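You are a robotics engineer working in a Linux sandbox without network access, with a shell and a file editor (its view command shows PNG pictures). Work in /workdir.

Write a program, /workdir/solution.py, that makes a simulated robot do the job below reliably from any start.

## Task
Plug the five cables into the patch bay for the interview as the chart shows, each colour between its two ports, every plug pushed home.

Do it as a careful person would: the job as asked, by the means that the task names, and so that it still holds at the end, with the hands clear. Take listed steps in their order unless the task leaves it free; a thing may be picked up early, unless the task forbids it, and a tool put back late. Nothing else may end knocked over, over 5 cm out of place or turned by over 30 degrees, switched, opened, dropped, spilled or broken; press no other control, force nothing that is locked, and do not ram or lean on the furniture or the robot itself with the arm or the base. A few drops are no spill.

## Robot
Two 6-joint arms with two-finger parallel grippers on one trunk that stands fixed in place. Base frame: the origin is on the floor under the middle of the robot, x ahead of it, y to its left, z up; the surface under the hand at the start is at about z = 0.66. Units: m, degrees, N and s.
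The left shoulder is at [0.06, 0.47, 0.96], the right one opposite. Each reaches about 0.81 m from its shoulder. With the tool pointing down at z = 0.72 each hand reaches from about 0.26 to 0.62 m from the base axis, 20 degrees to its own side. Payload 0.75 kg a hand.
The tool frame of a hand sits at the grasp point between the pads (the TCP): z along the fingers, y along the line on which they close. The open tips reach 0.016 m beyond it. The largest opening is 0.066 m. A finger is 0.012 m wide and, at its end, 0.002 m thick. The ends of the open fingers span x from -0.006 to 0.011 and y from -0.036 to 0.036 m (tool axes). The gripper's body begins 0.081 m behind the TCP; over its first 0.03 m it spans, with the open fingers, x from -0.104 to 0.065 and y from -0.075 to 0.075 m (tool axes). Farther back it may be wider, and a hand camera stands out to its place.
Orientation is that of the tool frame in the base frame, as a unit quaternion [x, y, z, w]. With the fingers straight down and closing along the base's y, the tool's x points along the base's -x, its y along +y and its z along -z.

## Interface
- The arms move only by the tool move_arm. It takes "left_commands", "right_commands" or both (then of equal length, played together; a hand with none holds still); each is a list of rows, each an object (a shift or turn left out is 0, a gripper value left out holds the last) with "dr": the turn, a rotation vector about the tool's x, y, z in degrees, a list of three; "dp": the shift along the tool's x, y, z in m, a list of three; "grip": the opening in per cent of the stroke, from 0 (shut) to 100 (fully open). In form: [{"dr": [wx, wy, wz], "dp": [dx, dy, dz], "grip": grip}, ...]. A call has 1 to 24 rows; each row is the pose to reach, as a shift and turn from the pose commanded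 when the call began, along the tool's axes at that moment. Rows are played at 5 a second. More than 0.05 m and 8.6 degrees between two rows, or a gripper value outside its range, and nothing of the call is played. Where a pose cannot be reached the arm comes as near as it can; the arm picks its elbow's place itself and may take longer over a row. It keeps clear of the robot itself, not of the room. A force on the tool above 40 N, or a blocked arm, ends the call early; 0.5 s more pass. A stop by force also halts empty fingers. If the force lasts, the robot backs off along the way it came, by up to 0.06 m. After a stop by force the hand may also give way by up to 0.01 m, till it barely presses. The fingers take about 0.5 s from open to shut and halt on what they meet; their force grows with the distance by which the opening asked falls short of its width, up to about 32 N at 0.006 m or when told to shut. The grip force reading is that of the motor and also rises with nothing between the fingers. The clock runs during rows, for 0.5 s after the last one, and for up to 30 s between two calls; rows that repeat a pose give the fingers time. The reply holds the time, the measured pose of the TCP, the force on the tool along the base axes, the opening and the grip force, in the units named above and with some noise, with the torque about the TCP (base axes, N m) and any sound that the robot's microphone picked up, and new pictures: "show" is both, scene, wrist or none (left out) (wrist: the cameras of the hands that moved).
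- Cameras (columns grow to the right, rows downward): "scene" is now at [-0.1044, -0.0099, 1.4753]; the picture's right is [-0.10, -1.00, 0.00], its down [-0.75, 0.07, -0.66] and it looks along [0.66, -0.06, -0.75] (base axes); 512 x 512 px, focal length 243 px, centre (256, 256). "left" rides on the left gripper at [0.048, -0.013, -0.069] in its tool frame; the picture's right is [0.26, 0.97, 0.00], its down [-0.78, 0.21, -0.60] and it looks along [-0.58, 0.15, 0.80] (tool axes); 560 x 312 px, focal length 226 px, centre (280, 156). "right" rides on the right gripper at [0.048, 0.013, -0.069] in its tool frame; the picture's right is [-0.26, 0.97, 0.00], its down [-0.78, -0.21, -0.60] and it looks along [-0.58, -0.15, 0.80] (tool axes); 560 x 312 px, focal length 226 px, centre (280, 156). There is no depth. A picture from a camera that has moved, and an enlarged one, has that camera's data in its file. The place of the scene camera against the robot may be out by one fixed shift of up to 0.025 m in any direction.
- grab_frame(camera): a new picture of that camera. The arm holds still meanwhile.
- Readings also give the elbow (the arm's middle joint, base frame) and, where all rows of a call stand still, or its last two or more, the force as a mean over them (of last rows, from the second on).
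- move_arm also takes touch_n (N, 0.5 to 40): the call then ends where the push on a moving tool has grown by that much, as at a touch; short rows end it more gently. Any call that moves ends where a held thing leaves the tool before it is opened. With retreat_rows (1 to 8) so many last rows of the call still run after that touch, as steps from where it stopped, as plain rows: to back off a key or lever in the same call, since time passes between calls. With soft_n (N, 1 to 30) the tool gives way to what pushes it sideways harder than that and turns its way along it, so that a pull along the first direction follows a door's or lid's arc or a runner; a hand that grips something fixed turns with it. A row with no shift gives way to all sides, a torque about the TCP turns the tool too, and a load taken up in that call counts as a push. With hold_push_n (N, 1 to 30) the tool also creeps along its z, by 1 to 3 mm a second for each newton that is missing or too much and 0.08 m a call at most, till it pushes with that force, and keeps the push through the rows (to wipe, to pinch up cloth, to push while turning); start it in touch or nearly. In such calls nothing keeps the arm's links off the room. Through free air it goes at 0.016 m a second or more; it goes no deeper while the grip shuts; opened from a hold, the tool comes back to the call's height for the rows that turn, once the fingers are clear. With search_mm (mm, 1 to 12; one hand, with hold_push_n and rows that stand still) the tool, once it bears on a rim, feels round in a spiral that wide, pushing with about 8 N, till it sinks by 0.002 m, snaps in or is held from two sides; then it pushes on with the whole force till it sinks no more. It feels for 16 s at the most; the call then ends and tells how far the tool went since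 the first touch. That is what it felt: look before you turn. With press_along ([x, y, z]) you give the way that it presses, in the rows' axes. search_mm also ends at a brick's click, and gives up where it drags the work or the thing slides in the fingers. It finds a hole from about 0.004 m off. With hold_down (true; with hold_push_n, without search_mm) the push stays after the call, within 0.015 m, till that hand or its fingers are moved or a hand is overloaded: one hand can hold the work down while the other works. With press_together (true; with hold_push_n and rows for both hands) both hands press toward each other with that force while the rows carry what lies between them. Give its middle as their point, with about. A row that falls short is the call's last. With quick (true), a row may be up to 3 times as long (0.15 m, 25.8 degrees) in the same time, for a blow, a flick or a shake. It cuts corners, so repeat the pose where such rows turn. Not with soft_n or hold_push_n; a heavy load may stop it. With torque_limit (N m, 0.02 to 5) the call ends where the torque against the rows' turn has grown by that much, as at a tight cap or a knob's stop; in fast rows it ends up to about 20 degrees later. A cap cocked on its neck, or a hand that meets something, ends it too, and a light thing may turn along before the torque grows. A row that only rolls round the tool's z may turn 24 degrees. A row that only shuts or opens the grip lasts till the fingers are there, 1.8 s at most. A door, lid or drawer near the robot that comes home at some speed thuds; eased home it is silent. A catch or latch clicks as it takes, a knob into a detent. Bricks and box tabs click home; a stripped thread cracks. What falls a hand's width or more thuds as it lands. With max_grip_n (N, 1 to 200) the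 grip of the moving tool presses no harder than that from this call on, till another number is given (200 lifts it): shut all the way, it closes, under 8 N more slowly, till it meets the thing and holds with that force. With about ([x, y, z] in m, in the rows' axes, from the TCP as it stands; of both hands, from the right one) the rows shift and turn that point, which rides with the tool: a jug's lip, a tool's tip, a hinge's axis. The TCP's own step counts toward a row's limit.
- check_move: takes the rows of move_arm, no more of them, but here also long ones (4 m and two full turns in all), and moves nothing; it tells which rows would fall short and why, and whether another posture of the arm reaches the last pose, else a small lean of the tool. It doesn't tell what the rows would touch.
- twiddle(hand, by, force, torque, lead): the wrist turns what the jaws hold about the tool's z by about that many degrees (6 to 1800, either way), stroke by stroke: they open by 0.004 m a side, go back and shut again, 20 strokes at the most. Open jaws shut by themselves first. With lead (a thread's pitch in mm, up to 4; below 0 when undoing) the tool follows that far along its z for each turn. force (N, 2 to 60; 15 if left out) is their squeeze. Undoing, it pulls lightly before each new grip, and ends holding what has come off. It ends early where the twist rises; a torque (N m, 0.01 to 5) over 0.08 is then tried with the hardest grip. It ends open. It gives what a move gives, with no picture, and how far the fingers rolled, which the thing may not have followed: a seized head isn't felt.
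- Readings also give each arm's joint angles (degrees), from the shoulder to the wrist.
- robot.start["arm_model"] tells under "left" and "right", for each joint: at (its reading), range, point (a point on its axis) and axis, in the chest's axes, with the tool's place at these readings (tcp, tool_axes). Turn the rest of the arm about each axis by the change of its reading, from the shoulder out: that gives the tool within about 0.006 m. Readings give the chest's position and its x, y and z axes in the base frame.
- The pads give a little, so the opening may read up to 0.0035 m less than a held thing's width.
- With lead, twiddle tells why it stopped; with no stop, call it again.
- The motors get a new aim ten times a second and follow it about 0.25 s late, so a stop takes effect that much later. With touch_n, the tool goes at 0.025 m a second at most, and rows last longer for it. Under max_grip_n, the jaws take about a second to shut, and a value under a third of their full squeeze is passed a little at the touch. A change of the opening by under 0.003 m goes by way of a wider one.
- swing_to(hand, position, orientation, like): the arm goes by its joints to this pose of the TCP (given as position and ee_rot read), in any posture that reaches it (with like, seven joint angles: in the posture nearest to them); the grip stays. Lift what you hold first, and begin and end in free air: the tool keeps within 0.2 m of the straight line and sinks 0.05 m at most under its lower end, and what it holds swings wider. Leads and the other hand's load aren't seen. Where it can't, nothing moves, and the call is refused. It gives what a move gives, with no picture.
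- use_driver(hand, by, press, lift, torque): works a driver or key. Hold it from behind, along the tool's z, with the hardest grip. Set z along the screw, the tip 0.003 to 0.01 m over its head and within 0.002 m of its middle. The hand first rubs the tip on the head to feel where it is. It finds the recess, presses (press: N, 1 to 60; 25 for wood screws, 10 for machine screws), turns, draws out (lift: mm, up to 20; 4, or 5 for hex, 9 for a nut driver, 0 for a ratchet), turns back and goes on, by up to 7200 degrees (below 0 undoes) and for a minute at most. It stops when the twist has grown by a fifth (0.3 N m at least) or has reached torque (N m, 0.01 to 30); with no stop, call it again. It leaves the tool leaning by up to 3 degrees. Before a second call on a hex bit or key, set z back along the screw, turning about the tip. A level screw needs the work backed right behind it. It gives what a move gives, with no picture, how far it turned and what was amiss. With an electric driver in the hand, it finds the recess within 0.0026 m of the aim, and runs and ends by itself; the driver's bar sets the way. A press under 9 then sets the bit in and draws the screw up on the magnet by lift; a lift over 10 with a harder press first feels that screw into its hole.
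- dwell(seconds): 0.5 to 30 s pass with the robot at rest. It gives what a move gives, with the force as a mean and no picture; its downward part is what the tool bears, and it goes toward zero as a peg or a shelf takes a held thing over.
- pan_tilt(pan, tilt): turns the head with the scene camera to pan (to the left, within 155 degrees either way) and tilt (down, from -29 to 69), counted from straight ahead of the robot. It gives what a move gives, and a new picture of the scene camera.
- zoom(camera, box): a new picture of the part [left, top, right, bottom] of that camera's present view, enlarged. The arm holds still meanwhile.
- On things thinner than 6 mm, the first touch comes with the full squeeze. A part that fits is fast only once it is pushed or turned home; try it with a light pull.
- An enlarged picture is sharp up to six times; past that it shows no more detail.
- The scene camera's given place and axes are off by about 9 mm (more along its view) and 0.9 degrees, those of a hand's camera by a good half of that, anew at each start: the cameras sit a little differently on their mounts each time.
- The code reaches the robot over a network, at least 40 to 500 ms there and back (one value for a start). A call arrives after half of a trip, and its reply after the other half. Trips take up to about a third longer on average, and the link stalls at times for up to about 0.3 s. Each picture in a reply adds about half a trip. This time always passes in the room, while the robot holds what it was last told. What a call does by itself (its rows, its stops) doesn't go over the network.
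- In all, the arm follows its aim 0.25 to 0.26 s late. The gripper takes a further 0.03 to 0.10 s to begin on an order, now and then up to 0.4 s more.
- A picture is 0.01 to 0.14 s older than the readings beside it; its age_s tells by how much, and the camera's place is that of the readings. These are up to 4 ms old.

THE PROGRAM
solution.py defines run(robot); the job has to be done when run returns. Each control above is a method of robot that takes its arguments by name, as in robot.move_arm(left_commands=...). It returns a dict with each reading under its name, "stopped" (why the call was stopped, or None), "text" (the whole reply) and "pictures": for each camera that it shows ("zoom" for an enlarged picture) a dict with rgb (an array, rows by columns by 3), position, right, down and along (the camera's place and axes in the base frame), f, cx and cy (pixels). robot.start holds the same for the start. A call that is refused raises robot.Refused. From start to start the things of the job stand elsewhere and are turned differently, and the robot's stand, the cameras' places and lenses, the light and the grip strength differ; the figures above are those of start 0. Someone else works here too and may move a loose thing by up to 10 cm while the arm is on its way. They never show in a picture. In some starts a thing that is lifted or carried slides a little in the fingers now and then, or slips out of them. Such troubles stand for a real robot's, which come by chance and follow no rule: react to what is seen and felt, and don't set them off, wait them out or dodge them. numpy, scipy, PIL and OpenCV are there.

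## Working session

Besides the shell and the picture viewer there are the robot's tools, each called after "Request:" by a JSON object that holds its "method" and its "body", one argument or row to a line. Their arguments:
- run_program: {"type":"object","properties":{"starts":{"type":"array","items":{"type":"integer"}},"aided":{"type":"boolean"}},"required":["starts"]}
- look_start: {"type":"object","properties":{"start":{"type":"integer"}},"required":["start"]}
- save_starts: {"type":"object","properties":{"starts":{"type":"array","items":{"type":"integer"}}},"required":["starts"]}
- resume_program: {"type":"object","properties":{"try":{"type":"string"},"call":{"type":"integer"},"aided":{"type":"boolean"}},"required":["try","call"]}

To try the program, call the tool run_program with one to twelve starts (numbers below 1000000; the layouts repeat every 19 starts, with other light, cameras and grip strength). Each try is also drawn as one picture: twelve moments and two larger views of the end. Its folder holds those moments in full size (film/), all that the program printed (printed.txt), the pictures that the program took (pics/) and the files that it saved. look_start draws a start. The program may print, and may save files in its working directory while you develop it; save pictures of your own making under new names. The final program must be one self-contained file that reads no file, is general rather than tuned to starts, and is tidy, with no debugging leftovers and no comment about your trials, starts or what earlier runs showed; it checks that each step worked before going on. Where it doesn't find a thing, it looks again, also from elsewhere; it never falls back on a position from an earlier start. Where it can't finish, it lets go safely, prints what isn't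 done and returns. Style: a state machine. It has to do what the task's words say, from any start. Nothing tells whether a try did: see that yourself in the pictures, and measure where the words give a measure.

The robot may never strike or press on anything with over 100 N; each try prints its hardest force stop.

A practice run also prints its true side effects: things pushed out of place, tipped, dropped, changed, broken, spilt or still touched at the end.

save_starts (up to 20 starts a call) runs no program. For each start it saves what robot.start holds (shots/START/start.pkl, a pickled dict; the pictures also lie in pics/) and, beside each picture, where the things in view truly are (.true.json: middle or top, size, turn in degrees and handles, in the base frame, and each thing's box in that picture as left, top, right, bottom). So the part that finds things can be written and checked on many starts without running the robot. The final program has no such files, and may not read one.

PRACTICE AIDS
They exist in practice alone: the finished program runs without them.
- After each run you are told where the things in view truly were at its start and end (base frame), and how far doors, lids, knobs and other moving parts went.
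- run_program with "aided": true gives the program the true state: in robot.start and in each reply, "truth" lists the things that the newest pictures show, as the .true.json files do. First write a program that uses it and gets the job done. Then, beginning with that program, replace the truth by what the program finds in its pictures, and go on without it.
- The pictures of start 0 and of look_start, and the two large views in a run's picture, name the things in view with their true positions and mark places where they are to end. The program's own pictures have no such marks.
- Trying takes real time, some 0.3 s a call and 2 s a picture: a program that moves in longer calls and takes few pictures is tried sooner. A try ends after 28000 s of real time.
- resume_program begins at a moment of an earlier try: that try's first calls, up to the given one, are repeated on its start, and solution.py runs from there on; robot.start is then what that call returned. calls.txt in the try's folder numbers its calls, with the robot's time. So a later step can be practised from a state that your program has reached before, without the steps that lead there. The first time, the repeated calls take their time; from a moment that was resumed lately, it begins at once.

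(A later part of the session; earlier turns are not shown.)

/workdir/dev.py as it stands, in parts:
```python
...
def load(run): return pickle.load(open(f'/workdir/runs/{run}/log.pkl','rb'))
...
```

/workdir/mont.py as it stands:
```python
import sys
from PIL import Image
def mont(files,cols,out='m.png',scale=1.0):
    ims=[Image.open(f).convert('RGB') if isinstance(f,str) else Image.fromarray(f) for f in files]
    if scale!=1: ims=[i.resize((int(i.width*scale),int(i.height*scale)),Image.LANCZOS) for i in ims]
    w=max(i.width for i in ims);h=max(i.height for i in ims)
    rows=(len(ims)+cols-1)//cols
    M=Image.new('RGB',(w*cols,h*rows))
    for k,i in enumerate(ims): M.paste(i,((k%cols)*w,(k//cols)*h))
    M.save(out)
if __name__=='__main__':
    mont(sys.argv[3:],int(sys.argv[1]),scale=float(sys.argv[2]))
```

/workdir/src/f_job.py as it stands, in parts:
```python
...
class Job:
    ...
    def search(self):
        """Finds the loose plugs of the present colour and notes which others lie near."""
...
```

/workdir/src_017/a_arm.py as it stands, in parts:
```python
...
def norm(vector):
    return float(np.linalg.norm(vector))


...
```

Request:
{"method": "run_program", "body": {
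  "starts": [4,1,2,5],
  "aided": true
}}

```text
start 4: the program ran to its end; ended at 1239 s after 802 calls; force stops 0; side effects: none; picture: runs/018_start4/film.png
truly, at the start (base frame, m): red patch cable middle [0.364, 0.375, 0.667]; red jack plug middle [0.506, 0.414, 0.671], turned -83.0 degrees; red jack plug middle [0.511, 0.374, 0.671], turned -83.0 degrees; blue patch cable middle [0.374, 0.298, 0.667]; blue jack plug middle [0.516, 0.336, 0.671], turned -83.0 degrees; blue jack plug middle [0.521, 0.297, 0.671], turned -83.0 degrees; yellow patch cable middle [0.384, 0.22, 0.667]; yellow jack plug middle [0.526, 0.259, 0.671], turned -83.0 degrees; yellow jack plug middle [0.531, 0.219, 0.671], turned -83.0 degrees; green patch cable middle [0.359, -0.431, 0.667]; green jack plug middle [0.505, -0.412, 0.671], turned -90.0 degrees; green jack plug middle [0.505, -0.452, 0.671], turned -90.0 degrees; purple patch cable middle [0.358, -0.509, 0.667]; purple jack plug middle [0.505, -0.49, 0.671], turned -90.0 degrees; purple jack plug middle [0.504, -0.53, 0.671], turned -90.0 degrees; patch bay middle [0.565, -0.11, 0.704], turned -90.0 degrees
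truly, at the end (base frame, m): red patch cable middle [0.367, -0.09, 0.687]; red jack plug middle [0.505, -0.073, 0.705], turned 97.0 degrees; red jack plug middle [0.496, -0.144, 0.705], turned -102.0 degrees; blue patch cable middle [0.375, -0.075, 0.681]; blue jack plug middle [0.51, -0.037, 0.705], turned 88.0 degrees; blue jack plug middle [0.501, -0.109, 0.705], turned 83.0 degrees; yellow patch cable middle [0.406, -0.099, 0.68]; yellow jack plug middle [0.515, -0.002, 0.705], turned 102.0 degrees; yellow jack plug middle [0.487, -0.216, 0.705], turned -100.0 degrees; green patch cable middle [0.407, -0.057, 0.686]; green jack plug middle [0.519, 0.034, 0.705], turned -91.0 degrees; green jack plug middle [0.491, -0.18, 0.705], turned -98.0 degrees; purple patch cable middle [0.428, -0.077, 0.701]; purple jack plug middle [0.524, 0.07, 0.705], turned 82.0 degrees; purple jack plug middle [0.482, -0.251, 0.705], turned -98.0 degrees; narrow cable tray middle [0.396, -0.47, 0.666], turned -90.0 degrees

start 1: the program ran to its end; ended at 1008 s after 626 calls; force stops 0; side effects: none; picture: runs/018_start1/film.png
truly, at the start (base frame, m): red patch cable middle [0.411, 0.369, 0.667]; red jack plug middle [0.557, 0.391, 0.671], turned -89.0 degrees; red jack plug middle [0.557, 0.351, 0.671], turned -89.0 degrees; blue patch cable middle [0.411, 0.292, 0.667]; blue jack plug middle [0.558, 0.313, 0.671], turned -89.0 degrees; blue jack plug middle [0.558, 0.273, 0.671], turned -89.0 degrees; yellow patch cable middle [0.412, 0.214, 0.667]; yellow jack plug middle [0.559, 0.235, 0.671], turned -89.0 degrees; yellow jack plug middle [0.559, 0.195, 0.671], turned -89.0 degrees; green patch cable middle [0.425, -0.454, 0.667]; green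 jack plug middle [0.572, -0.45, 0.671], turned -96.0 degrees; purple patch cable middle [0.416, -0.531, 0.667]; wide cable tray middle [0.448, 0.292, 0.666], turned -89.0 degrees; patch bay middle [0.565, -0.11, 0.704], turned -90.0 degrees; narrow cable tray middle [0.456, -0.497, 0.666], turned -96.0 degrees
truly, at the end (base frame, m): red patch cable middle [0.347, -0.106, 0.68]; red jack plug middle [0.48, -0.092, 0.705], turned 91.0 degrees; red jack plug middle [0.48, -0.164, 0.705], turned -89.0 degrees; blue patch cable middle [0.352, -0.111, 0.68]; blue jack plug middle [0.48, -0.056, 0.705], turned 93.0 degrees; blue jack plug middle [0.48, -0.128, 0.705], turned 90.0 degrees; yellow patch cable middle [0.38, -0.129, 0.679]; yellow jack plug middle [0.48, -0.02, 0.705], turned -90.0 degrees; yellow jack plug middle [0.48, -0.236, 0.705], turned -90.0 degrees; green patch cable middle [0.364, -0.094, 0.689]; green jack plug middle [0.48, 0.016, 0.705], turned 91.0 degrees; green jack plug middle [0.48, -0.2, 0.705], turned -90.0 degrees; purple patch cable middle [0.415, -0.125, 0.709]; purple jack plug middle [0.48, 0.052, 0.705], turned -144.0 degrees; purple jack plug middle [0.48, -0.272, 0.705], turned -90.0 degrees; narrow cable tray middle [0.455, -0.5, 0.666], turned -97.0 degrees

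start 2: the program ran to its end; ended at 859 s after 707 calls; force stops 1, the hardest at 43 N; side effects: none; picture: runs/018_start2/film.png
truly, at the start (base frame, m): red patch cable middle [0.403, 0.376, 0.667]; red jack plug middle [0.551, 0.377, 0.671], turned -98.0 degrees; red jack plug middle [0.546, 0.337, 0.671], turned -98.0 degrees; blue patch cable middle [0.393, 0.299, 0.667]; blue jack plug middle [0.54, 0.299, 0.671], turned -98.0 degrees; blue jack plug middle [0.535, 0.26, 0.671], turned -98.0 degrees; yellow patch cable middle [0.382, 0.222, 0.667]; yellow jack plug middle [0.53, 0.222, 0.671], turned -98.0 degrees; yellow jack plug middle [0.524, 0.182, 0.671], turned -98.0 degrees; green patch cable middle [0.392, -0.462, 0.667]; green jack plug middle [0.539, -0.463, 0.671], turned -98.0 degrees; green jack plug middle [0.534, -0.503, 0.671], turned -98.0 degrees; purple patch cable middle [0.381, -0.54, 0.667]; purple jack plug middle [0.529, -0.54, 0.671], turned -98.0 degrees; purple jack plug middle [0.523, -0.58, 0.671], turned -98.0 degrees; patch bay middle [0.565, -0.11, 0.704], turned -90.0 degrees
truly, at the end (base frame, m): red patch cable middle [0.345, -0.121, 0.682]; red jack plug middle [0.48, -0.092, 0.705], turned 95.0 degrees; red jack plug middle [0.48, -0.164, 0.705], turned 90.0 degrees; blue patch cable middle [0.351, -0.083, 0.676]; blue jack plug middle [0.48, -0.056, 0.705], turned 96.0 degrees; blue jack plug middle [0.48, -0.128, 0.705], turned 90.0 degrees; yellow patch cable middle [0.382, -0.129, 0.68]; yellow jack plug middle [0.48, -0.02, 0.705], turned -90.0 degrees; yellow jack plug middle [0.48, -0.236, 0.705], turned -92.0 degrees; green patch cable middle [0.403, -0.132, 0.694];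 green jack plug middle [0.48, 0.016, 0.705], turned -90.0 degrees; green jack plug middle [0.48, -0.2, 0.705], turned -90.0 degrees; purple patch cable middle [0.398, -0.109, 0.69]; purple jack plug middle [0.479, 0.052, 0.705], turned -89.0 degrees; purple jack plug middle [0.48, -0.272, 0.705], turned -91.0 degrees; narrow cable tray middle [0.423, -0.506, 0.666], turned -98.0 degrees

start 5: the program ran to its end; ended at 766 s after 588 calls; force stops 0; side effects: none; picture: runs/018_start5/film.png
truly, at the start (base frame, m): red patch cable middle [0.354, 0.398, 0.667]; red jack plug middle [0.502, 0.396, 0.671], turned -99.0 degrees; red jack plug middle [0.496, 0.357, 0.671], turned -99.0 degrees; blue patch cable middle [0.342, 0.321, 0.667]; blue jack plug middle [0.49, 0.319, 0.671], turned -99.0 degrees; blue jack plug middle [0.484, 0.28, 0.671], turned -99.0 degrees; yellow patch cable middle [0.331, 0.244, 0.667]; yellow jack plug middle [0.478, 0.242, 0.671], turned -99.0 degrees; yellow jack plug middle [0.472, 0.202, 0.671], turned -99.0 degrees; green patch cable middle [0.364, -0.447, 0.667]; green jack plug middle [0.511, -0.441, 0.671], turned -95.0 degrees; green jack plug middle [0.508, -0.481, 0.671], turned -95.0 degrees; purple patch cable middle [0.357, -0.525, 0.667]; purple jack plug middle [0.504, -0.519, 0.671], turned -95.0 degrees; purple jack plug middle [0.5, -0.559, 0.671], turned -95.0 degrees; patch bay middle [0.515, -0.11, 0.704], turned -90.0 degrees
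truly, at the end (base frame, m): red patch cable middle [0.306, -0.143, 0.701]; red jack plug middle [0.431, -0.091, 0.705], turned -90.0 degrees; red jack plug middle [0.431, -0.163, 0.705], turned 86.0 degrees; blue patch cable middle [0.292, -0.097, 0.682]; blue jack plug middle [0.43, -0.056, 0.705], turned -90.0 degrees; blue jack plug middle [0.43, -0.127, 0.705], turned -90.0 degrees; yellow patch cable middle [0.328, -0.125, 0.685]; yellow jack plug middle [0.431, -0.02, 0.705], turned -90.0 degrees; yellow jack plug middle [0.429, -0.235, 0.705], turned -99.0 degrees; green patch cable middle [0.362, -0.132, 0.699]; green jack plug middle [0.43, 0.017, 0.705], turned -90.0 degrees; green jack plug middle [0.43, -0.199, 0.705], turned -90.0 degrees; purple patch cable middle [0.376, -0.144, 0.709]; purple jack plug middle [0.432, 0.053, 0.705], turned 92.0 degrees; purple jack plug middle [0.43, -0.271, 0.705], turned -91.0 degrees; narrow cable tray middle [0.396, -0.49, 0.666], turned -95.0 degrees
```

```bash
cd /workdir; cat > sb.sh <<'E'
grep -v '^\s*$' /workdir/runs/$1/printed.txt | grep -e ' route ' -e Setback -e ' stop ' -e 'pushed.*False' -e 'Not done' -e 'All five' -e 'lay_down' -e grip_again -e Error -e abandon | sed 's/ | true mid/ |/; s/ bay \[.*//; s/ route / /; s/stopped in row . (\(left\|right\) hand): //' | awk '{ if ($5 ~ /^[0-9]+$/ && ($6=="pin"||$6=="barrel")) print $1,$2,$3,$4,$5,$6,$7,$8,$9,$11,$12,$14,$15,$(NF-2),$(NF-1); else print }' | cut -c1-${2:-130}
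E
for s in 4 1 2 5; do echo "--- $s"; sh sb.sh 018_start$s; done
```

```text
--- 4
26 #24 l yellow 3 pin 0 5 right [0.533 0.266 [0.991 0.130 -2.9 50.4
131 #88 l yellow 9 pin 0 5 right [0.498 0.216 [0.567 0.823 -5.2 52.0
236 #159 l blue 4 pin 0 5 right [0.524 0.343 [0.992 0.124 -2.8 42.6
338 #223 l blue 6 pin 0 5 right [0.526 0.263 [0.601 0.799 -5.9 52.2
Setback in hand_over: the blue plug is not in the fingers as it should be
449 #294 l red 5 pin 0 5 right [0.514 0.420 [0.991 0.137 -1.0 40.8
551 #357 l red 7 pin 0 5 right [0.484 0.284 [0.542 0.840 -6.8 44.5
656 #426 r green 8 barrel 0 32 right [0.508 -0.446 [1.000 -0.022 18.4 -12.4
736 #475 r green 2 pin 0 -8 left [0.506 -0.400 [0.822 -0.569 5.9 60.1
840 #539 l pushed 45.1 False | [19.7 0.5 2.0] yaw 75 tilt -3
848 #545 - === grip_again 
890 #574 r purple 10 barrel 0 36 right [0.508 -0.524 [0.999 -0.027 -11.8 -18.9
980 #629 r purple 1 pin 0 5 left [0.503 -0.462 [0.798 -0.603 -4.9 40.5
1011 #646 r stop stopped (right hand): the held thing left the tool; the commanded pose is now the measured one
Setback in hand_over: the plug slipped out of the fingers
1020 #653 r purple 1 pin 0 30 left [0.569 -0.309 [0.987 0.153 -13.0 24.2
1035 #659 r stop out of reach
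1037 #661 r stop out of reach
1039 #663 r stop out of reach
Setback in pick: something is in the fingers' way to the purple plug
1047 #670 r purple 1 pin 0 36 left [0.569 -0.309 [0.987 0.152 -26.3 14.9
1061 #676 r stop out of reach
1063 #678 r stop out of reach
1065 #680 r stop out of reach
Setback in pick: something is in the fingers' way to the purple plug
1074 #687 r purple 1 pin -12 23 left [0.569 -0.309 [0.987 0.152 -24.9 43.1
1191 #761 l pushed 39.02 False | [26.7 1.5 1.0] yaw -4 tilt -3
1199 #767 - === grip_again 
All five cables are plugged in as the chart shows.
--- 1
23 #20 l yellow 3 barrel 0 32 left [0.559 0.240 [0.997 0.045 -47.5 20.8
111 #68 l yellow 9 pin -12 15 right [0.558 0.187 [0.963 0.269 -0.9 34.4
216 #136 l blue 4 pin 0 23 right [0.557 0.319 [1.000 0.020 -19.0 22.2
323 #200 l blue 6 pin 0 23 right [0.573 0.229 [0.706 0.708 -25.6 56.3
438 #270 l red 5 pin 0 23 right [0.556 0.398 [1.000 0.023 -11.7 17.5
556 #341 l red 7 pin 0 5 right [0.532 0.235 [0.592 0.806 -4.9 55.9
660 #405 r green 8 barrel 0 21 right [0.568 -0.485 [0.995 -0.101 -8.4 16.4
730 #449 r green 2 barrel 8 24 right [0.572 -0.434 [0.957 -0.283 -2.6 15.4
810 #500 r purple 10 barrel 0 24 right [0.557 -0.565 [0.992 -0.119 5.5 12.8
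885 #547 r purple 1 pin 0 15 left [0.557 -0.521 [0.717 -0.697 -15.0 37.9
All five cables are plugged in as the chart shows.
--- 2
17 #20 l yellow 3 barrel 0 32 left [0.519 0.222 [0.992 -0.113 -61.9 14.5
86 #70 l yellow 9 pin -12 5 right [0.515 0.176 [0.818 0.574 2.9 37.5
161 #136 l blue 4 pin 0 15 right [0.528 0.299 [0.993 -0.116 -5.3 32.0
252 #210 l blue 6 pin 0 15 right [0.547 0.217 [0.682 0.731 -15.0 56.5
336 #280 l red 5 pin 0 23 right [0.539 0.377 [0.995 -0.086 -5.3 18.9
422 #348 l red 7 pin 0 5 right [0.500 0.245 [0.571 0.821 -5.4 49.7
499 #414 r green 8 barrel 0 36 right [0.535 -0.506 [0.990 -0.135 14.6 -13.6
548 #451 r stop the force on the tool passed its limit at 43 N (the readings are from after the
548 #451 r pushed 19.62 False | [19.0 1.0 -2.0] yaw -2 tilt 4
556 #457 - === grip_again 
592 #488 r green 2 barrel 0 21 right [0.542 -0.456 [0.815 -0.579 -32.9 26.4
605 #498 r stop the force on the tool changed by as much as was asked; the commanded pose now l
Setback in pick: something is in the fingers' way to the green plug
612 #505 r green 2 pin 0 15 left [0.542 -0.456 [0.820 -0.572 -16.0 34.6
697 #574 r purple 10 barrel 0 36 right [0.526 -0.584 [0.989 -0.142 -17.8 -12.2
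762 #624 r purple 1 pin 0 5 left [0.538 -0.536 [0.731 -0.682 -3.3 48.0
826 #676 l pushed 1.977 False | [3.0 0.0 0.0] yaw 1 tilt 0
All five cables are plugged in as the chart shows.
--- 5
21 #22 l yellow 3 barrel 0 32 left [0.475 0.252 [0.989 -0.146 71.1 -13.2
96 #72 l yellow 9 pin 0 5 right [0.462 0.209 [0.833 0.553 -5.4 46.1
179 #140 l blue 4 barrel 0 32 left [0.487 0.329 [0.988 -0.155 29.5 -12.3
254 #192 l blue 6 pin 0 5 right [0.487 0.233 [0.714 0.701 -6.4 48.0
339 #260 l red 5 barrel 0 32 left [0.500 0.407 [0.987 -0.158 -5.8 -13.8
413 #312 l red 7 pin 0 5 right [0.468 0.252 [0.639 0.769 -5.6 44.3
495 #377 r green 8 barrel 0 32 right [0.495 -0.475 [0.993 -0.115 20.6 -14.8
555 #422 r green 2 pin 0 15 left [0.496 -0.428 [0.746 -0.665 -18.2 32.2
638 #489 r purple 10 barrel 0 32 right [0.485 -0.552 [0.995 -0.103 -11.3 -15.6
701 #539 r purple 1 barrel 0 32 right [0.506 -0.502 [0.641 -0.768 -70.5 29.4
All five cables are plugged in as the chart shows.
```

```bash
cd /workdir && pp(){ sed -n "/#$2 /,/#$3 /p" runs/$1/printed.txt | grep -e ' push' -e lined -e ' bay ' -e ' stop' | sed 's/ bay \[0.*//; s/^[0-9]* //' | cut -c1-120; echo; }; pp 018_start4 510 573; pp 018_start4 735 800; pp 018_start2 428 487
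```

```text
#510 l bay [3.8 17.8 -8.4] [0.5 4.1 5.4] 259.3 0.7673 111.6
#524 l lined [-7.5 0.7 -0.2] [0.3 -1.1] True | true mid [-7.0 1.0 2.0] yaw 11 tilt -3
#525 l push 0 [0.7 1.4 -0.8] [-2.0 3.1 2.0] 
#526 l push 0 [3.1 0.4 -0.4] [-3.3 3.7 2.2] 
#527 l push 0 [7.9 -0.1 -0.5] [-1.7 2.3 1.8] 
#528 l push 0 [9.4 -0.2 -1.4] [-4.0 5.1 3.6] 
#529 l push 0 [9.5 -0.5 -1.2] [-4.5 5.3 0.5] 
#530 l push 2 [11.0 -0.6 0.1] [-4.3 -0.3 1.1] 
#531 l push 2 [14.8 -0.6 -1.0] [-5.8 5.5 2.7] 
#532 l push 2 [17.0 -0.7 -1.6] [-7.5 5.1 2.5] 
#533 l push 2 [17.2 -0.7 -2.2] [-5.7 0.9 0.1] 
#534 l push 4 [17.9 -1.0 -1.0] [-9.0 4.0 -0.4] 
#535 l push 6 [19.0 -1.1 -0.7] [-10.7 2.4 -0.2] 
#536 l push 8 [20.3 -1.4 -0.5] [-11.3 0.7 -0.5] 
#537 l push 8 [20.3 -1.5 -0.7] [-17.4 9.8 -2.0] 
#538 l push 10 [45.1 12.3 2.8] [-7.8 2.6 -8.3] 
#539 l pushed 45.1 False | true mid [19.7 0.5 2.0] yaw 75 tilt -3
#545 - scene
#548 l bay [3.9 17.1 -8.7] [0.5 4.3 0.5] 265 0.8306 123.7
#561 l push 0 [18.7 -0.3 -0.5] [-8.6 8.5 6.6] 
#562 l push 2 [19.3 -0.7 -1.4] [-8.1 5.4 5.2] 
#563 l push 4 [19.2 -0.7 -1.7] [-15.0 9.1 7.3] 
#564 l push 6 [22.3 -1.0 0.5] [-8.5 2.1 -3.2] 
#565 l push 6 [24.9 -0.9 0.3] [-11.8 6.4 1.9] 
#566 l push 6 [28.6 -0.9 0.0] [-12.9 7.9 2.5] snap
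#567 l pushed 28.63 True | true mid [28.7 -0.5 0.0] yaw -1 tilt 0
#573 - scene

#739 l lined [-5.4 -0.1 3.0] [0.396 -0.851] True | true mid [-5.4 2.6 5.0] yaw -1 tilt -3
#745 l lined [-3.7 -0.9 -0.4] [-0.276 0.342] True | true mid [-5.4 2.6 1.0] yaw -3 tilt -2
#746 l push 0 [-0.574 0.294 0.855] [-2.9 2.0 0.2] 
#747 l push 0 [1.4 0.6 0.9] [-3.4 2.9 1.4] 
#748 l push 0 [2.5 0.7 0.2] [-3.2 3.1 0.9] 
#749 l push 2 [5.3 -0.0 -0.4] [-3.2 1.6 0.4] 
#750 l push 2 [8.4 -0.3 -0.6] [-3.6 2.2 0.1] 
#751 l push 2 [9.4 -0.5 -0.6] [-4.8 2.8 1.2] 
#752 l push 4 [13.7 -0.5 -0.7] [-4.7 -0.3 0.7] 
#753 l push 4 [14.5 -0.6 -0.9] [-9.0 3.7 1.4] 
#754 l push 6 [18.0 -1.0 -1.4] [-11.3 3.2 1.5] 
#755 l push 6 [18.4 -1.1 -1.5] [-15.2 8.0 2.2] 
#756 l push 8 [22.0 -0.3 -1.2] [-14.3 5.7 0.4] 
#757 l push 8 [26.5 0.8 -1.1] [-13.9 5.6 0.1] 
#758 l push 8 [28.9 0.9 -1.8] [-17.0 8.5 1.9] 
#759 l push 8 [31.3 1.0 -2.0] [-15.6 8.8 0.4] 
#760 l push 8 [39.0 4.3 0.4] [-5.5 1.2 -9.6] 
#761 l pushed 39.02 False | true mid [26.7 1.5 1.0] yaw -4 tilt -3
#767 - scene
#770 l bay [6.0 17.0 -7.3] [0.3 4.8 -2.2] 210.1 0.8611 106.6
#783 l push 0 [25.4 -0.4 -0.1] [-11.4 10.4 10.0] 
#784 l push 2 [26.2 -0.8 -0.8] [-15.4 10.4 9.9] 
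#785 l push 4 [26.5 -1.0 -1.0] [-14.5 8.8 8.3] 
#786 l push 6 [27.9 -1.1 -0.3] [-10.6 2.8 -1.6] 
#787 l push 6 [30.8 -1.0 -0.3] [-17.4 9.6 5.2] snap
#788 l pushed 30.75 True | true mid [31.7 1.5 0.0] yaw -8 tilt 1
#794 - scene
```

```bash
cd /workdir && pp(){ sed -n "/#$2 /,/#$3 /p" runs/$1/printed.txt | grep -e ' push' -e lined -e ' bay ' -e ' stop' | sed 's/ bay \[0.*//; s/^[0-9]* //' | cut -c1-120; echo; }; sed -n '/#43[0-9] .*lined/,/#453 /p' runs/018_start2/printed.txt | grep -e push -e lined -e stop | cut -c1-140;  grep -e 'lined' -e 'push' runs/018_start2/printed.txt | grep -e '#44[0-9] ' -e '#45[0-3] ' | cut -c1-140
python - <<'E'
import re,glob,numpy as np
# force level and calls at which the snap came
for f in sorted(glob.glob('/workdir/runs/01[78]_*/printed.txt')):
    out=[];n=0
    for l in open(f):
        m=re.search(r' ([lr]) push (\d+) \[(\S+)',l)
        if m: n+=1; last=m
        m=re.search(r'pushed (\S+) (\w+)',l)
        if m: out.append('%s%s/%d%s'%(last.group(1),last.group(2),n,'' if m.group(2)=='True' else '!')); n=0
    print(f[14:24],' '.join(out))
E
```

```text
531 #439 r lined [-4.6 -0.1 0.9] [-0.366 0.086] True | true mid [-4.0 0.0 0.0] yaw 0 tilt 2 bay [0.565 -0.110 0.704]
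533 #440 r push 0 [0.209 -0.392 -0.514] [-2.3 -1.5 2.1] 
534 #441 r push 0 [2.6 0.4 -0.0] [-2.0 -1.8 2.5] 
535 #442 r push 0 [2.9 0.7 -0.6] [-8.3 -4.1 7.4] 
536 #443 r push 2 [6.9 -0.1 0.1] [-2.6 -1.2 0.7] 
537 #444 r push 2 [9.5 0.3 -0.2] [-4.3 -2.2 0.6] 
538 #445 r push 2 [10.5 0.3 -0.3] [-6.5 -3.0 3.0] 
540 #446 r push 4 [16.2 -0.2 -0.0] [-5.8 -2.4 5.1] 
541 #447 r push 4 [17.6 0.1 -0.4] [-15.2 -5.4 6.9] 
542 #448 r push 4 [18.0 0.1 -0.5] [-18.2 -7.9 11.6] 
544 #449 r push 6 [18.9 0.2 -1.0] [-22.6 -8.7 14.9] 
546 #450 r push 8 [19.4 0.4 -1.1] [-27.0 -11.3 13.7] 
548 #451 r stop stopped in row 7 (right hand): the force on the tool passed its limit at 43 N (the readings are from after the
548 #451 r push 10 [19.6 0.2 -0.9] [-5.8 -3.2 9.6] 
548 #451 r pushed 19.62 False | true mid [19.0 1.0 -2.0] yaw -2 tilt 4 bay [0.565 -0.110 0.704]
571 #474 r push 0 [19.3 0.9 -0.7] [-5.7 -2.6 7.9] 
574 #475 r push 2 [19.7 0.8 -0.5] [-12.0 -5.6 0.7] 
576 #476 r push 4 [20.4 0.6 -0.6] [-16.5 -4.9 10.4] 
578 #477 r push 6 [21.7 0.5 -0.9] [-18.2 -7.0 10.9] 
580 #478 r push 6 [21.8 0.5 -1.0] [-18.3 -6.9 8.5] 
582 #479 r push 8 [28.3 0.4 1.5] [-11.0 -2.3 -2.6] 
583 #480 r push 8 [30.6 -0.1 1.2] [-20.6 -7.4 6.4] snap
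585 #481 r pushed 30.61 True | true mid [30.0 0.0 0.0] yaw -1 tilt -1 bay [0.565 -0.110 0.704]
605 #498 r stop stopped in row 1 (right hand): the force on the tool changed by as much as was asked; the commanded pose now l
664 #552 l lined [-3.8 0.3 -0.5] [0.330 -0.439] True | true mid [-3.0 0.0 -1.0] yaw 0 tilt 1 bay [0.565 -0.110 0.704]
666 #553 l push 0 [0.509 0.260 -0.971] [-2.7 4.3 1.7] 
667 #554 l push 0 [1.9 -0.3 -0.8] [-5.2 4.9 3.1] 
668 #555 l push 0 [2.0 -0.5 -0.9] [-5.5 6.0 3.9] 
670 #556 l push 2 [6.4 -0.1 -0.4] [-2.7 1.1 -0.7] 
670 #557 l push 2 [9.8 -0.0 -0.7] [-5.1 4.9 1.6] 
672 #558 l push 2 [11.1 -0.5 -1.3] [-9.0 9.6 4.6] 
673 #559 l push 2 [11.1 -0.6 -1.4] [-3.8 -0.2 -0.1] 
676 #560 l push 4 [15.4 -0.1 0.3] [-3.8 -1.0 -0.6] 
678 #561 l push 4 [18.4 0.1 0.5] [-12.0 7.3 4.2] 
679 #562 l push 4 [18.8 -0.8 -0.3] [-16.0 12.7 7.4] 
682 #563 l push 6 [19.3 -1.0 -0.5] [-12.6 1.0 3.8] 
684 #564 l push 8 [23.1 -0.9 -0.5] [-16.0 6.5 6.6] 
686 #565 l push 8 [26.1 -0.7 0.1] [-11.2 1.5 -0.3] 
688 #566 l push 8 [29.8 -0.5 0.4] [-20.7 12.3 1.5] snap
690 #567 l pushed 29.83 True | true mid [30.0 0.0 0.0] yaw 1 tilt 0 bay [0.565 -0.110 0.704]
731 #600 r lined [-4.8 0.4 -0.5] [0.251 0.013] True | true mid [-4.0 -0.0 -1.0] yaw 0 tilt 1 bay [0.565 -0.110 0.704]
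733 #601 r push 0 [0.319 0.215 -0.695] [-2.1 -1.2 1.6] 
734 #602 r push 0 [2.3 0.1 0.0] [-2.1 -0.5 1.9] 
735 #603 r push 0 [5.3 0.4 0.2] [-2.4 -0.7 1.4] 
736 #604 r push 0 [8.3 -0.1 -0.0] [-2.7 -0.9 1.7] 
737 #605 r push 0 [10.4 -0.0 -0.0] [-6.1 -2.9 7.0] 
738 #606 r push 0 [12.3 -0.2 -0.1] [-5.5 -2.2 3.7] 
739 #607 r push 0 [13.0 0.1 -0.1] [-6.3 -1.7 4.4] 
741 #608 r push 2 [16.8 -0.2 -0.0] [-6.2 -1.0 6.5] 
742 #609 r push 2 [17.2 -0.1 -0.2] [-12.3 -4.6 7.5] 
744 #610 r push 4 [19.7 -0.2 -1.1] [-18.4 -6.5 13.0] 
745 #611 r push 4 [19.6 -0.1 -1.0] [-18.2 -5.2 10.3] 
747 #612 r push 6 [21.2 -0.2 -1.2] [-18.8 -4.4 13.4] 
748 #613 r push 6 [21.2 0.0 -1.2] [-18.4 -3.8 9.1] 
750 #614 r push 8 [23.2 -0.5 -1.0] [-22.0 -4.1 11.6] 
751 #615 r push 8 [23.2 -0.2 -1.0] [-22.4 -5.1 8.9] 
753 #616 r push 10 [29.0 -0.6 0.3] [-19.2 -2.3 2.6] snap
755 #617 r pushed 29.01 True | true mid [30.0 -0.0 -1.0] yaw 0 tilt 2 bay [0.565 -0.110 0.704]
819 #671 l lined [-5.1 -0.0 0.1] [0.036 -0.018] False | true mid [-5.0 -1.0 0.0] yaw 1 tilt 0 bay [0.565 -0.110 0.704]
821 #672 l push 0 [0.869 -0.541 -0.890] [-2.3 4.3 1.5] 
822 #673 l push 0 [1.1 -0.6 -1.1] [-5.5 5.9 4.3] 
823 #674 l push 2 [1.8 -1.0 -1.0] [-9.4 5.8 1.6] 
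825 #675 l push 3 [2.0 -0.9 -0.9] [-6.5 -2.2 0.2] 
826 #676 l pushed 1.977 False | true mid [3.0 0.0 0.0] yaw 1 tilt 0 bay [0.565 -0.110 0.704]
828 #678 l lined [-3.9 -0.5 0.6] [-0.004 0.006] False | true mid [-3.0 -1.0 0.0] yaw 1 tilt 0 bay [0.565 -0.110 0.704]
830 #679 l push 0 [-0.5 -2.8 -1.1] [-3.2 5.3 2.4] 
831 #680 l push 0 [2.4 0.4 0.2] [2.6 -3.2 0.7] 
832 #681 l push 0 [6.0 0.1 0.0] [-3.0 4.9 3.4] 
833 #682 l push 0 [9.6 0.0 0.1] [-4.6 6.8 5.5] 
834 #683 l push 0 [11.1 0.3 -0.6] [-9.2 10.6 7.9] 
835 #684 l push 0 [11.3 0.2 -0.8] [-9.8 11.8 7.8] 
838 #685 l push 2 [16.7 -0.1 -0.4] [-8.2 5.0 6.4] 
839 #686 l push 2 [16.7 -0.0 -0.9] [-11.7 11.0 9.5] 
841 #687 l push 4 [18.6 -0.0 -1.5] [-16.5 11.0 10.2] 
843 #688 l push 4 [18.6 0.1 -1.4] [-9.1 1.3 1.0] 
845 #689 l push 6 [18.5 -0.2 -1.0] [-11.9 5.0 -0.5] 
848 #690 l push 8 [20.6 0.3 -0.0] [-15.5 7.3 0.0] 
850 #691 l push 8 [28.5 0.0 0.2] [-11.7 4.4 1.5] snap
852 #692 l pushed 28.52 True | true mid [29.0 0.0 0.0] yaw 1 tilt 0 bay [0.565 -0.110 0.704]
533 #440 r push 0 [0.209 -0.392 -0.514] [-2.3 -1.5 2.1] 
534 #441 r push 0 [2.6 0.4 -0.0] [-2.0 -1.8 2.5] 
535 #442 r push 0 [2.9 0.7 -0.6] [-8.3 -4.1 7.4] 
536 #443 r push 2 [6.9 -0.1 0.1] [-2.6 -1.2 0.7] 
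537 #444 r push 2 [9.5 0.3 -0.2] [-4.3 -2.2 0.6] 
538 #445 r push 2 [10.5 0.3 -0.3] [-6.5 -3.0 3.0] 
540 #446 r push 4 [16.2 -0.2 -0.0] [-5.8 -2.4 5.1] 
541 #447 r push 4 [17.6 0.1 -0.4] [-15.2 -5.4 6.9] 
542 #448 r push 4 [18.0 0.1 -0.5] [-18.2 -7.9 11.6] 
544 #449 r push 6 [18.9 0.2 -1.0] [-22.6 -8.7 14.9] 
546 #450 r push 8 [19.4 0.4 -1.1] [-27.0 -11.3 13.7] 
548 #451 r push 10 [19.6 0.2 -0.9] [-5.8 -3.2 9.6] 
548 #451 r pushed 19.62 False | true mid [19.0 1.0 -2.0] yaw -2 tilt 4 bay [0.565 -0.110 0.704]
017_start0 l8/14 r6/12 r8/12 r6/13 r8/14 r8/15 r6/13 r9/12 r6/12 r10/16
017_start3 l7/13 r4/18 l10/15 r6/13 r6/12 r6/12 l10/18! l8/5 r7/12 r8/13 r6/13
017_start4 l9/12 r8/15 r8/14 r8/13
017_start9 l9/12 l10/11 r8/12 l8/12 r8/14 r6/13 l10/14 r6/13 r10/21! l8/6
018_start1 l8/12 r6/12 r8/12 r8/15 r8/18 r8/13 r6/11 r6/16 r6/12 l9/16
018_start2 l8/14 r6/12 r8/14 r9/13 r8/13 r8/12 r10/12! r8/7 l8/14 r10/16 l3/4! l8/13
018_start4 r8/13 r6/14 r8/13 r10/16 r6/11 r6/15 r6/14 l10/14! l6/6 r4/17 l8/15! l6/5
018_start5 l9/13 r8/14 l10/14 r10/12 l10/13 r8/12 r6/13 l10/14 r6/13 r10/12
```

```bash
cd /workdir && cat > t26.py <<'E'
from dev import *
import re
def pushes(run):
    L=load(run); E={e['n']:e for e in L if 'n' in e}; cur=[]; colour=None
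    for e in L:
        s=e.get('trace','')
        m=re.search(r' route (\w+) (\d+)',s)
        if m: colour,index=m.group(1),int(m.group(2))
        m=re.search(r'#(\d+) ([lr]) push (\S+) \[(.*?)\] \[(.*?)\]',s)
        if m:
            n=int(m.group(1)); r=E[n]['r']; side={'l':'left','r':'right'}[m.group(2)]
            t=[t for t in r['truth'] if t['name']==colour+' jack plug']
            if not t: continue
            t=min(t,key=lambda t:norm(np.array(t['centre'])-r[side+'_position']))
            rows=len(E[n]['args'][side+'_commands'])
            cur.append((n,float(m.group(3)),np.array(m.group(4).split(),float),np.array(m.group(5).split(),float),np.array(t['centre'])*1000,t['tilt']-90,(t['yaw']+180)%180-90,rows,t))
        if ' pushed ' in s:
            yield side,colour,index,cur; cur=[]
if __name__=='__main__':
  run=sys.argv[1]
  for k,(side,colour,index,cur) in enumerate(pushes(run)):
    if str(k) in sys.argv[2:]:
        print(side,colour,index)
        for n,F,tip,f,c,tilt,yaw,rows,t in cur: print(' #%d F%d'%(n,F),tip,f,'true',(c-cur[0][4]).round(),'z',round(c[2]-705),'tilt',tilt,'yaw',yaw,'w' if rows>4 else '')
E
python t26.py 018_start2 6 9; python t26.py 018_start4 7 10;  python t26.py 018_start5 7
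```

```text
right green 8
 #440 F0 [ 0.209 -0.392 -0.514] [-2.3 -1.5  2.1] true [0. 0. 0.] z -2 tilt 2 yaw 0.0 
 #441 F0 [ 2.6  0.4 -0. ] [-2.  -1.8  2.5] true [3. 1. 0.] z -2 tilt 2 yaw 0.0 
 #442 F0 [ 2.9  0.7 -0.6] [-8.3 -4.1  7.4] true [3. 1. 0.] z -2 tilt 2 yaw -1.0 
 #443 F2 [ 6.9 -0.1  0.1] [-2.6 -1.2  0.7] true [7. 0. 1.] z -1 tilt 3 yaw 0.0 
 #444 F2 [ 9.5  0.3 -0.2] [-4.3 -2.2  0.6] true [9. 0. 1.] z -1 tilt 3 yaw 0.0 
 #445 F2 [10.5  0.3 -0.3] [-6.5 -3.   3. ] true [10.  0.  1.] z -1 tilt 3 yaw 0.0 
 #446 F4 [16.2 -0.2 -0. ] [-5.8 -2.4  5.1] true [16.  0.  1.] z -1 tilt 3 yaw 0.0 w
 #447 F4 [17.6  0.1 -0.4] [-15.2  -5.4   6.9] true [17.  0.  1.] z -1 tilt 2 yaw -1.0 
 #448 F4 [18.   0.1 -0.5] [-18.2  -7.9  11.6] true [18.  1.  1.] z -1 tilt 2 yaw -1.0 
 #449 F6 [18.9  0.2 -1. ] [-22.6  -8.7  14.9] true [18.  1.  0.] z -2 tilt 3 yaw -1.0 w
 #450 F8 [19.4  0.4 -1.1] [-27.  -11.3  13.7] true [19.  1.  0.] z -2 tilt 3 yaw -1.0 w
 #451 F10 [19.6  0.2 -0.9] [-5.8 -3.2  9.6] true [19.  1.  0.] z -2 tilt 4 yaw -2.0 w
right purple 10
 #601 F0 [ 0.319  0.215 -0.695] [-2.1 -1.2  1.6] true [0. 0. 0.] z -1 tilt 1 yaw 0.0 
 #602 F0 [2.3 0.1 0. ] [-2.1 -0.5  1.9] true [2. 0. 0.] z -1 tilt 1 yaw 0.0 
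 #603 F0 [5.3 0.4 0.2] [-2.4 -0.7  1.4] true [5. 0. 1.] z 0 tilt 1 yaw 0.0 
 #604 F0 [ 8.3 -0.1 -0. ] [-2.7 -0.9  1.7] true [8. 0. 0.] z -1 tilt 1 yaw 0.0 
 #605 F0 [10.4 -0.  -0. ] [-6.1 -2.9  7. ] true [9. 0. 0.] z -1 tilt 1 yaw 0.0 
 #606 F0 [12.3 -0.2 -0.1] [-5.5 -2.2  3.7] true [11.  0.  0.] z -1 tilt 1 yaw 0.0 
 #607 F0 [13.   0.1 -0.1] [-6.3 -1.7  4.4] true [12.  0.  0.] z -1 tilt 1 yaw 0.0 
 #608 F2 [16.8 -0.2 -0. ] [-6.2 -1.   6.5] true [16.  0.  0.] z -1 tilt 1 yaw 0.0 w
 #609 F2 [17.2 -0.1 -0.2] [-12.3  -4.6   7.5] true [16.  0.  0.] z -1 tilt 1 yaw 0.0 
 #610 F4 [19.7 -0.2 -1.1] [-18.4  -6.5  13. ] true [19.  0.  0.] z -1 tilt 2 yaw -1.0 w
 #611 F4 [19.6 -0.1 -1. ] [-18.2  -5.2  10.3] true [19.  0.  0.] z -1 tilt 2 yaw -1.0 
 #612 F6 [21.2 -0.2 -1.2] [-18.8  -4.4  13.4] true [20.  0.  0.] z -1 tilt 3 yaw -1.0 w
 #613 F6 [21.2  0.  -1.2] [-18.4  -3.8   9.1] true [20.  0.  0.] z -1 tilt 2 yaw 0.0 
 #614 F8 [23.2 -0.5 -1. ] [-22.   -4.1  11.6] true [22.  0.  0.] z -1 tilt 2 yaw 0.0 w
 #615 F8 [23.2 -0.2 -1. ] [-22.4  -5.1   8.9] true [22.  0.  0.] z -1 tilt 2 yaw 0.0 
 #616 F10 [29.  -0.6  0.3] [-19.2  -2.3   2.6] true [28.  0.  0.] z -1 tilt 2 yaw 0.0 w
left green 2
 #525 F0 [ 0.7  1.4 -0.8] [-2.   3.1  2. ] true [0. 0. 0.] z 0 tilt -2 yaw 7.0 
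 #526 F0 [ 3.1  0.4 -0.4] [-3.3  3.7  2.2] true [3. 0. 1.] z 1 tilt -2 yaw 6.0 
 #527 F0 [ 7.9 -0.1 -0.5] [-1.7  2.3  1.8] true [ 8. -1.  1.] z 1 tilt -1 yaw 5.0 
 #528 F0 [ 9.4 -0.2 -1.4] [-4.   5.1  3.6] true [ 9. -1.  0.] z 0 tilt 0 yaw 2.0 
 #529 F0 [ 9.5 -0.5 -1.2] [-4.5  5.3  0.5] true [10. -1.  1.] z 1 tilt -1 yaw 6.0 w
 #530 F2 [11.  -0.6  0.1] [-4.3 -0.3  1.1] true [11. -1.  1.] z 1 tilt -3 yaw 14.0 w
 #531 F2 [14.8 -0.6 -1. ] [-5.8  5.5  2.7] true [15. -1.  0.] z 0 tilt -1 yaw 5.0 w
 #532 F2 [17.  -0.7 -1.6] [-7.5  5.1  2.5] true [17. -1.  0.] z 0 tilt -1 yaw 5.0 
 #533 F2 [17.2 -0.7 -2.2] [-5.7  0.9  0.1] true [18. -1.  0.] z 0 tilt 0 yaw 0.0 w
 #534 F4 [17.9 -1.  -1. ] [-9.   4.  -0.4] true [18. -1.  1.] z 1 tilt -1 yaw 18.0 w
 #535 F6 [19.  -1.1 -0.7] [-10.7   2.4  -0.2] true [19. -1.  1.] z 1 tilt -2 yaw 43.0 w
 #536 F8 [20.3 -1.4 -0.5] [-11.3   0.7  -0.5] true [20. -1.  1.] z 1 tilt -2 yaw 39.0 w
 #537 F8 [20.3 -1.5 -0.7] [-17.4   9.8  -2. ] true [20. -1.  1.] z 1 tilt -2 yaw 46.0 
 #538 F10 [45.1 12.3  2.8] [-7.8  2.6 -8.3] true [45. 12.  2.] z 2 tilt -3 yaw 86.0 w
left purple 1
 #746 F0 [-0.574  0.294  0.855] [-2.9  2.   0.2] true [0. 0. 0.] z 3 tilt -3 yaw -2.0 w
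 #747 F0 [1.4 0.6 0.9] [-3.4  2.9  1.4] true [1. 0. 0.] z 3 tilt -3 yaw -2.0 
 #748 F0 [2.5 0.7 0.2] [-3.2  3.1  0.9] true [ 3.  0. -1.] z 2 tilt -3 yaw -2.0 
 #749 F2 [ 5.3 -0.  -0.4] [-3.2  1.6  0.4] true [ 6. -1. -1.] z 2 tilt -3 yaw -2.0 
 #750 F2 [ 8.4 -0.3 -0.6] [-3.6  2.2  0.1] true [ 9. -1. -1.] z 2 tilt -3 yaw -2.0 
 #751 F2 [ 9.4 -0.5 -0.6] [-4.8  2.8  1.2] true [10. -1. -1.] z 2 tilt -3 yaw -2.0 
 #752 F4 [13.7 -0.5 -0.7] [-4.7 -0.3  0.7] true [14. -2. -2.] z 1 tilt -2 yaw -2.0 w
 #753 F4 [14.5 -0.6 -0.9] [-9.   3.7  1.4] true [15. -2. -2.] z 1 tilt -2 yaw -2.0 
 #754 F6 [18.  -1.  -1.4] [-11.3   3.2   1.5] true [19. -3. -2.] z 1 tilt -2 yaw -2.0 w
 #755 F6 [18.4 -1.1 -1.5] [-15.2   8.    2.2] true [19. -3. -2.] z 1 tilt -2 yaw -3.0 
 #756 F8 [22.  -0.3 -1.2] [-14.3   5.7   0.4] true [23. -2. -2.] z 1 tilt -2 yaw -3.0 w
 #757 F8 [26.5  0.8 -1.1] [-13.9   5.6   0.1] true [27. -1. -2.] z 1 tilt -2 yaw -3.0 
 #758 F8 [28.9  0.9 -1.8] [-17.    8.5   1.9] true [30. -1. -3.] z 0 tilt -1 yaw -4.0 
 #759 F8 [31.3  1.  -2. ] [-15.6   8.8   0.4] true [32. -1. -3.] z 0 tilt -1 yaw -4.0 
 #760 F8 [39.   4.3  0.4] [-5.5  1.2 -9.6] true [41.  2. -1.] z 2 tilt -3 yaw -4.0 w
left green 2
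 #468 F0 [ 0.282 -0.496 -0.096] [-1.4  3.2  2. ] true [0. 0. 0.] z 1 tilt -1 yaw 0.0 
 #469 F0 [ 1.4 -2.2 -0.2] [-2.2  5.   2.1] true [ 2. -2. -1.] z 0 tilt -1 yaw 0.0 
 #470 F2 [ 1.7 -2.2 -0.1] [-6.   5.7  1.5] true [ 2. -2.  0.] z 1 tilt -1 yaw 0.0 
 #471 F3 [ 8.1  0.9 -0.4] [-0.4 -3.   1. ] true [8. 2. 0.] z 1 tilt -1 yaw -1.0 
 #472 F3 [12.7  1.1  0.2] [-6.2  5.1  2.2] true [13.  1.  0.] z 1 tilt -1 yaw 0.0 
 #473 F3 [18.4  0.8 -0.1] [-7.3  5.5  1.7] true [18.  1.  0.] z 1 tilt -1 yaw 0.0 
 #474 F3 [19.2  0.3 -0.5] [-8.2  8.2  3.9] true [19.  1. -1.] z 0 tilt 0 yaw 1.0 
 #475 F5 [21.3 -0.  -1.6] [-12.8   8.    5. ] true [21.  0. -1.] z 0 tilt 1 yaw 1.0 w
 #476 F5 [21.3 -0.  -1.6] [-9.9  1.8  0.7] true [21.  0. -1.] z 0 tilt 1 yaw 1.0 w
 #477 F7 [23.4  0.1 -0.5] [-9.3 -0.1 -0.7] true [23.  1. -1.] z 0 tilt -1 yaw 0.0 w
 #478 F7 [23.8  0.  -0.5] [-10.7   2.3   0.4] true [24.  1. -1.] z 0 tilt -1 yaw 0.0 
 #479 F9 [26.8  0.9 -0.3] [-20.   11.3  -0.7] true [26.  1.  0.] z 1 tilt -2 yaw 1.0 w
 #480 F9 [27.5  0.7 -0.1] [-16.2   6.8   0.5] true [27.  1.  0.] z 1 tilt -1 yaw 1.0 
 #481 F10 [31.2  0.8 -0.2] [-15.2   4.6   0. ] true [31.  1.  0.] z 1 tilt -1 yaw 0.0 w
```

```bash
cd /workdir && python - <<'E'
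from t26 import *
for run in ('017_start0','017_start3','017_start9','018_start1','018_start2','018_start4','018_start5'):
    out=[]
    for side,colour,index,cur in pushes(run):
        if not cur or cur[0][2][0]>10: continue
        deep=[c for c in cur if 16<c[2][0]<27]
        if not deep: continue
        out.append('%s%d t%+d>%+.1f z%+.1f F%d'%(side[0],index,cur[0][5],np.mean([c[5] for c in deep]),np.mean([c[2][2] for c in deep]),cur[-1][1]))
    print(run[4:],' | '.join(out))
E
```

```text
start0 l3 t+1>+0.5 z-0.9 F8 | r9 t+0>+1.3 z-0.3 F6 | r4 t+0>+1.0 z-0.4 F8 | r6 t+0>+0.8 z-0.1 F6 | r5 t+0>+0.4 z-0.5 F8 | r7 t+0>+1.0 z-0.5 F8 | r8 t+0>+0.0 z-0.7 F6 | r2 t+1>+1.5 z-0.5 F9 | r10 t-1>-0.2 z-1.2 F6 | r1 t+1>+1.3 z-0.3 F10
start3 l3 t+1>+0.6 z-0.2 F7 | r9 t+0>+0.1 z-0.9 F4 | l4 t+1>+1.0 z+0.9 F10 | r6 t+0>+0.8 z-1.0 F6 | r8 t+0>+0.6 z-0.1 F6 | r10 t-1>+0.2 z-1.2 F6 | l1 t+0>-0.1 z-0.8 F10 | r2 t+0>+0.8 z-0.1 F7 | r5 t-1>-0.8 z-0.4 F8 | r7 t-1>-0.4 z-0.7 F6
start9 l3 t+0>+0.5 z+0.4 F9 | l4 t+1>+0.2 z+0.3 F10 | r6 t+0>-0.4 z-0.7 F8 | l5 t+0>+0.4 z+0.6 F8 | r7 t-1>-0.3 z-1.1 F8 | r8 t+0>-0.3 z-0.2 F6 | l2 t+0>+0.0 z-0.2 F10 | r10 t-1>-0.2 z-1.0 F6 | r1 t+1>+1.2 z-0.8 F10
start1 l3 t+0>+0.8 z-0.3 F8 | r9 t+0>+0.6 z-1.1 F6 | r4 t+0>+0.2 z-0.6 F8 | r6 t+1>+0.6 z-0.6 F8 | r5 t+0>+0.5 z-0.8 F8 | r7 t+0>+0.8 z-0.7 F8 | r8 t+0>+0.0 z-0.9 F6 | r2 t+1>+0.8 z-0.2 F6 | r10 t-1>+0.0 z-1.3 F6 | l1 t-1>-0.8 z-0.9 F9
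start2 l3 t+0>+1.2 z-0.7 F8 | r9 t+1>+1.0 z-0.5 F6 | r4 t+1>+0.4 z-0.1 F8 | r6 t+0>+0.8 z-0.1 F9 | r5 t+1>+0.6 z-0.7 F8 | r7 t+0>+1.2 z-0.6 F8 | r8 t+2>+2.8 z-0.7 F10 | l2 t+1>+0.8 z-0.1 F8 | r10 t+1>+1.9 z-0.8 F10 | l1 t+0>+0.7 z-0.9 F8
start4 r3 t-1>-0.5 z-0.8 F8 | r9 t-1>-0.5 z-1.2 F6 | r4 t-1>-0.2 z-1.0 F8 | r6 t-1>-0.8 z-1.0 F10 | r5 t-1>-1.0 z-1.0 F6 | r7 t-1>+0.2 z-1.1 F6 | r8 t-1>+0.0 z-0.7 F6 | l2 t-2>-1.3 z-1.1 F10 | r10 t+0>+1.0 z-0.5 F4 | l1 t-3>-2.0 z-1.3 F8
start5 l3 t+0>+0.0 z+0.5 F9 | r9 t+1>+1.7 z-0.8 F8 | l4 t+0>-0.3 z-0.1 F10 | r6 t+1>+1.0 z-0.2 F10 | l5 t+0>+0.2 z-0.2 F10 | r7 t+1>+1.4 z-0.3 F8 | r8 t+0>+0.8 z-0.6 F6 | l2 t-1>-0.4 z-0.7 F10 | r10 t+0>+0.8 z-0.9 F6 | r1 t+1>+1.4 z-0.4 F10
```

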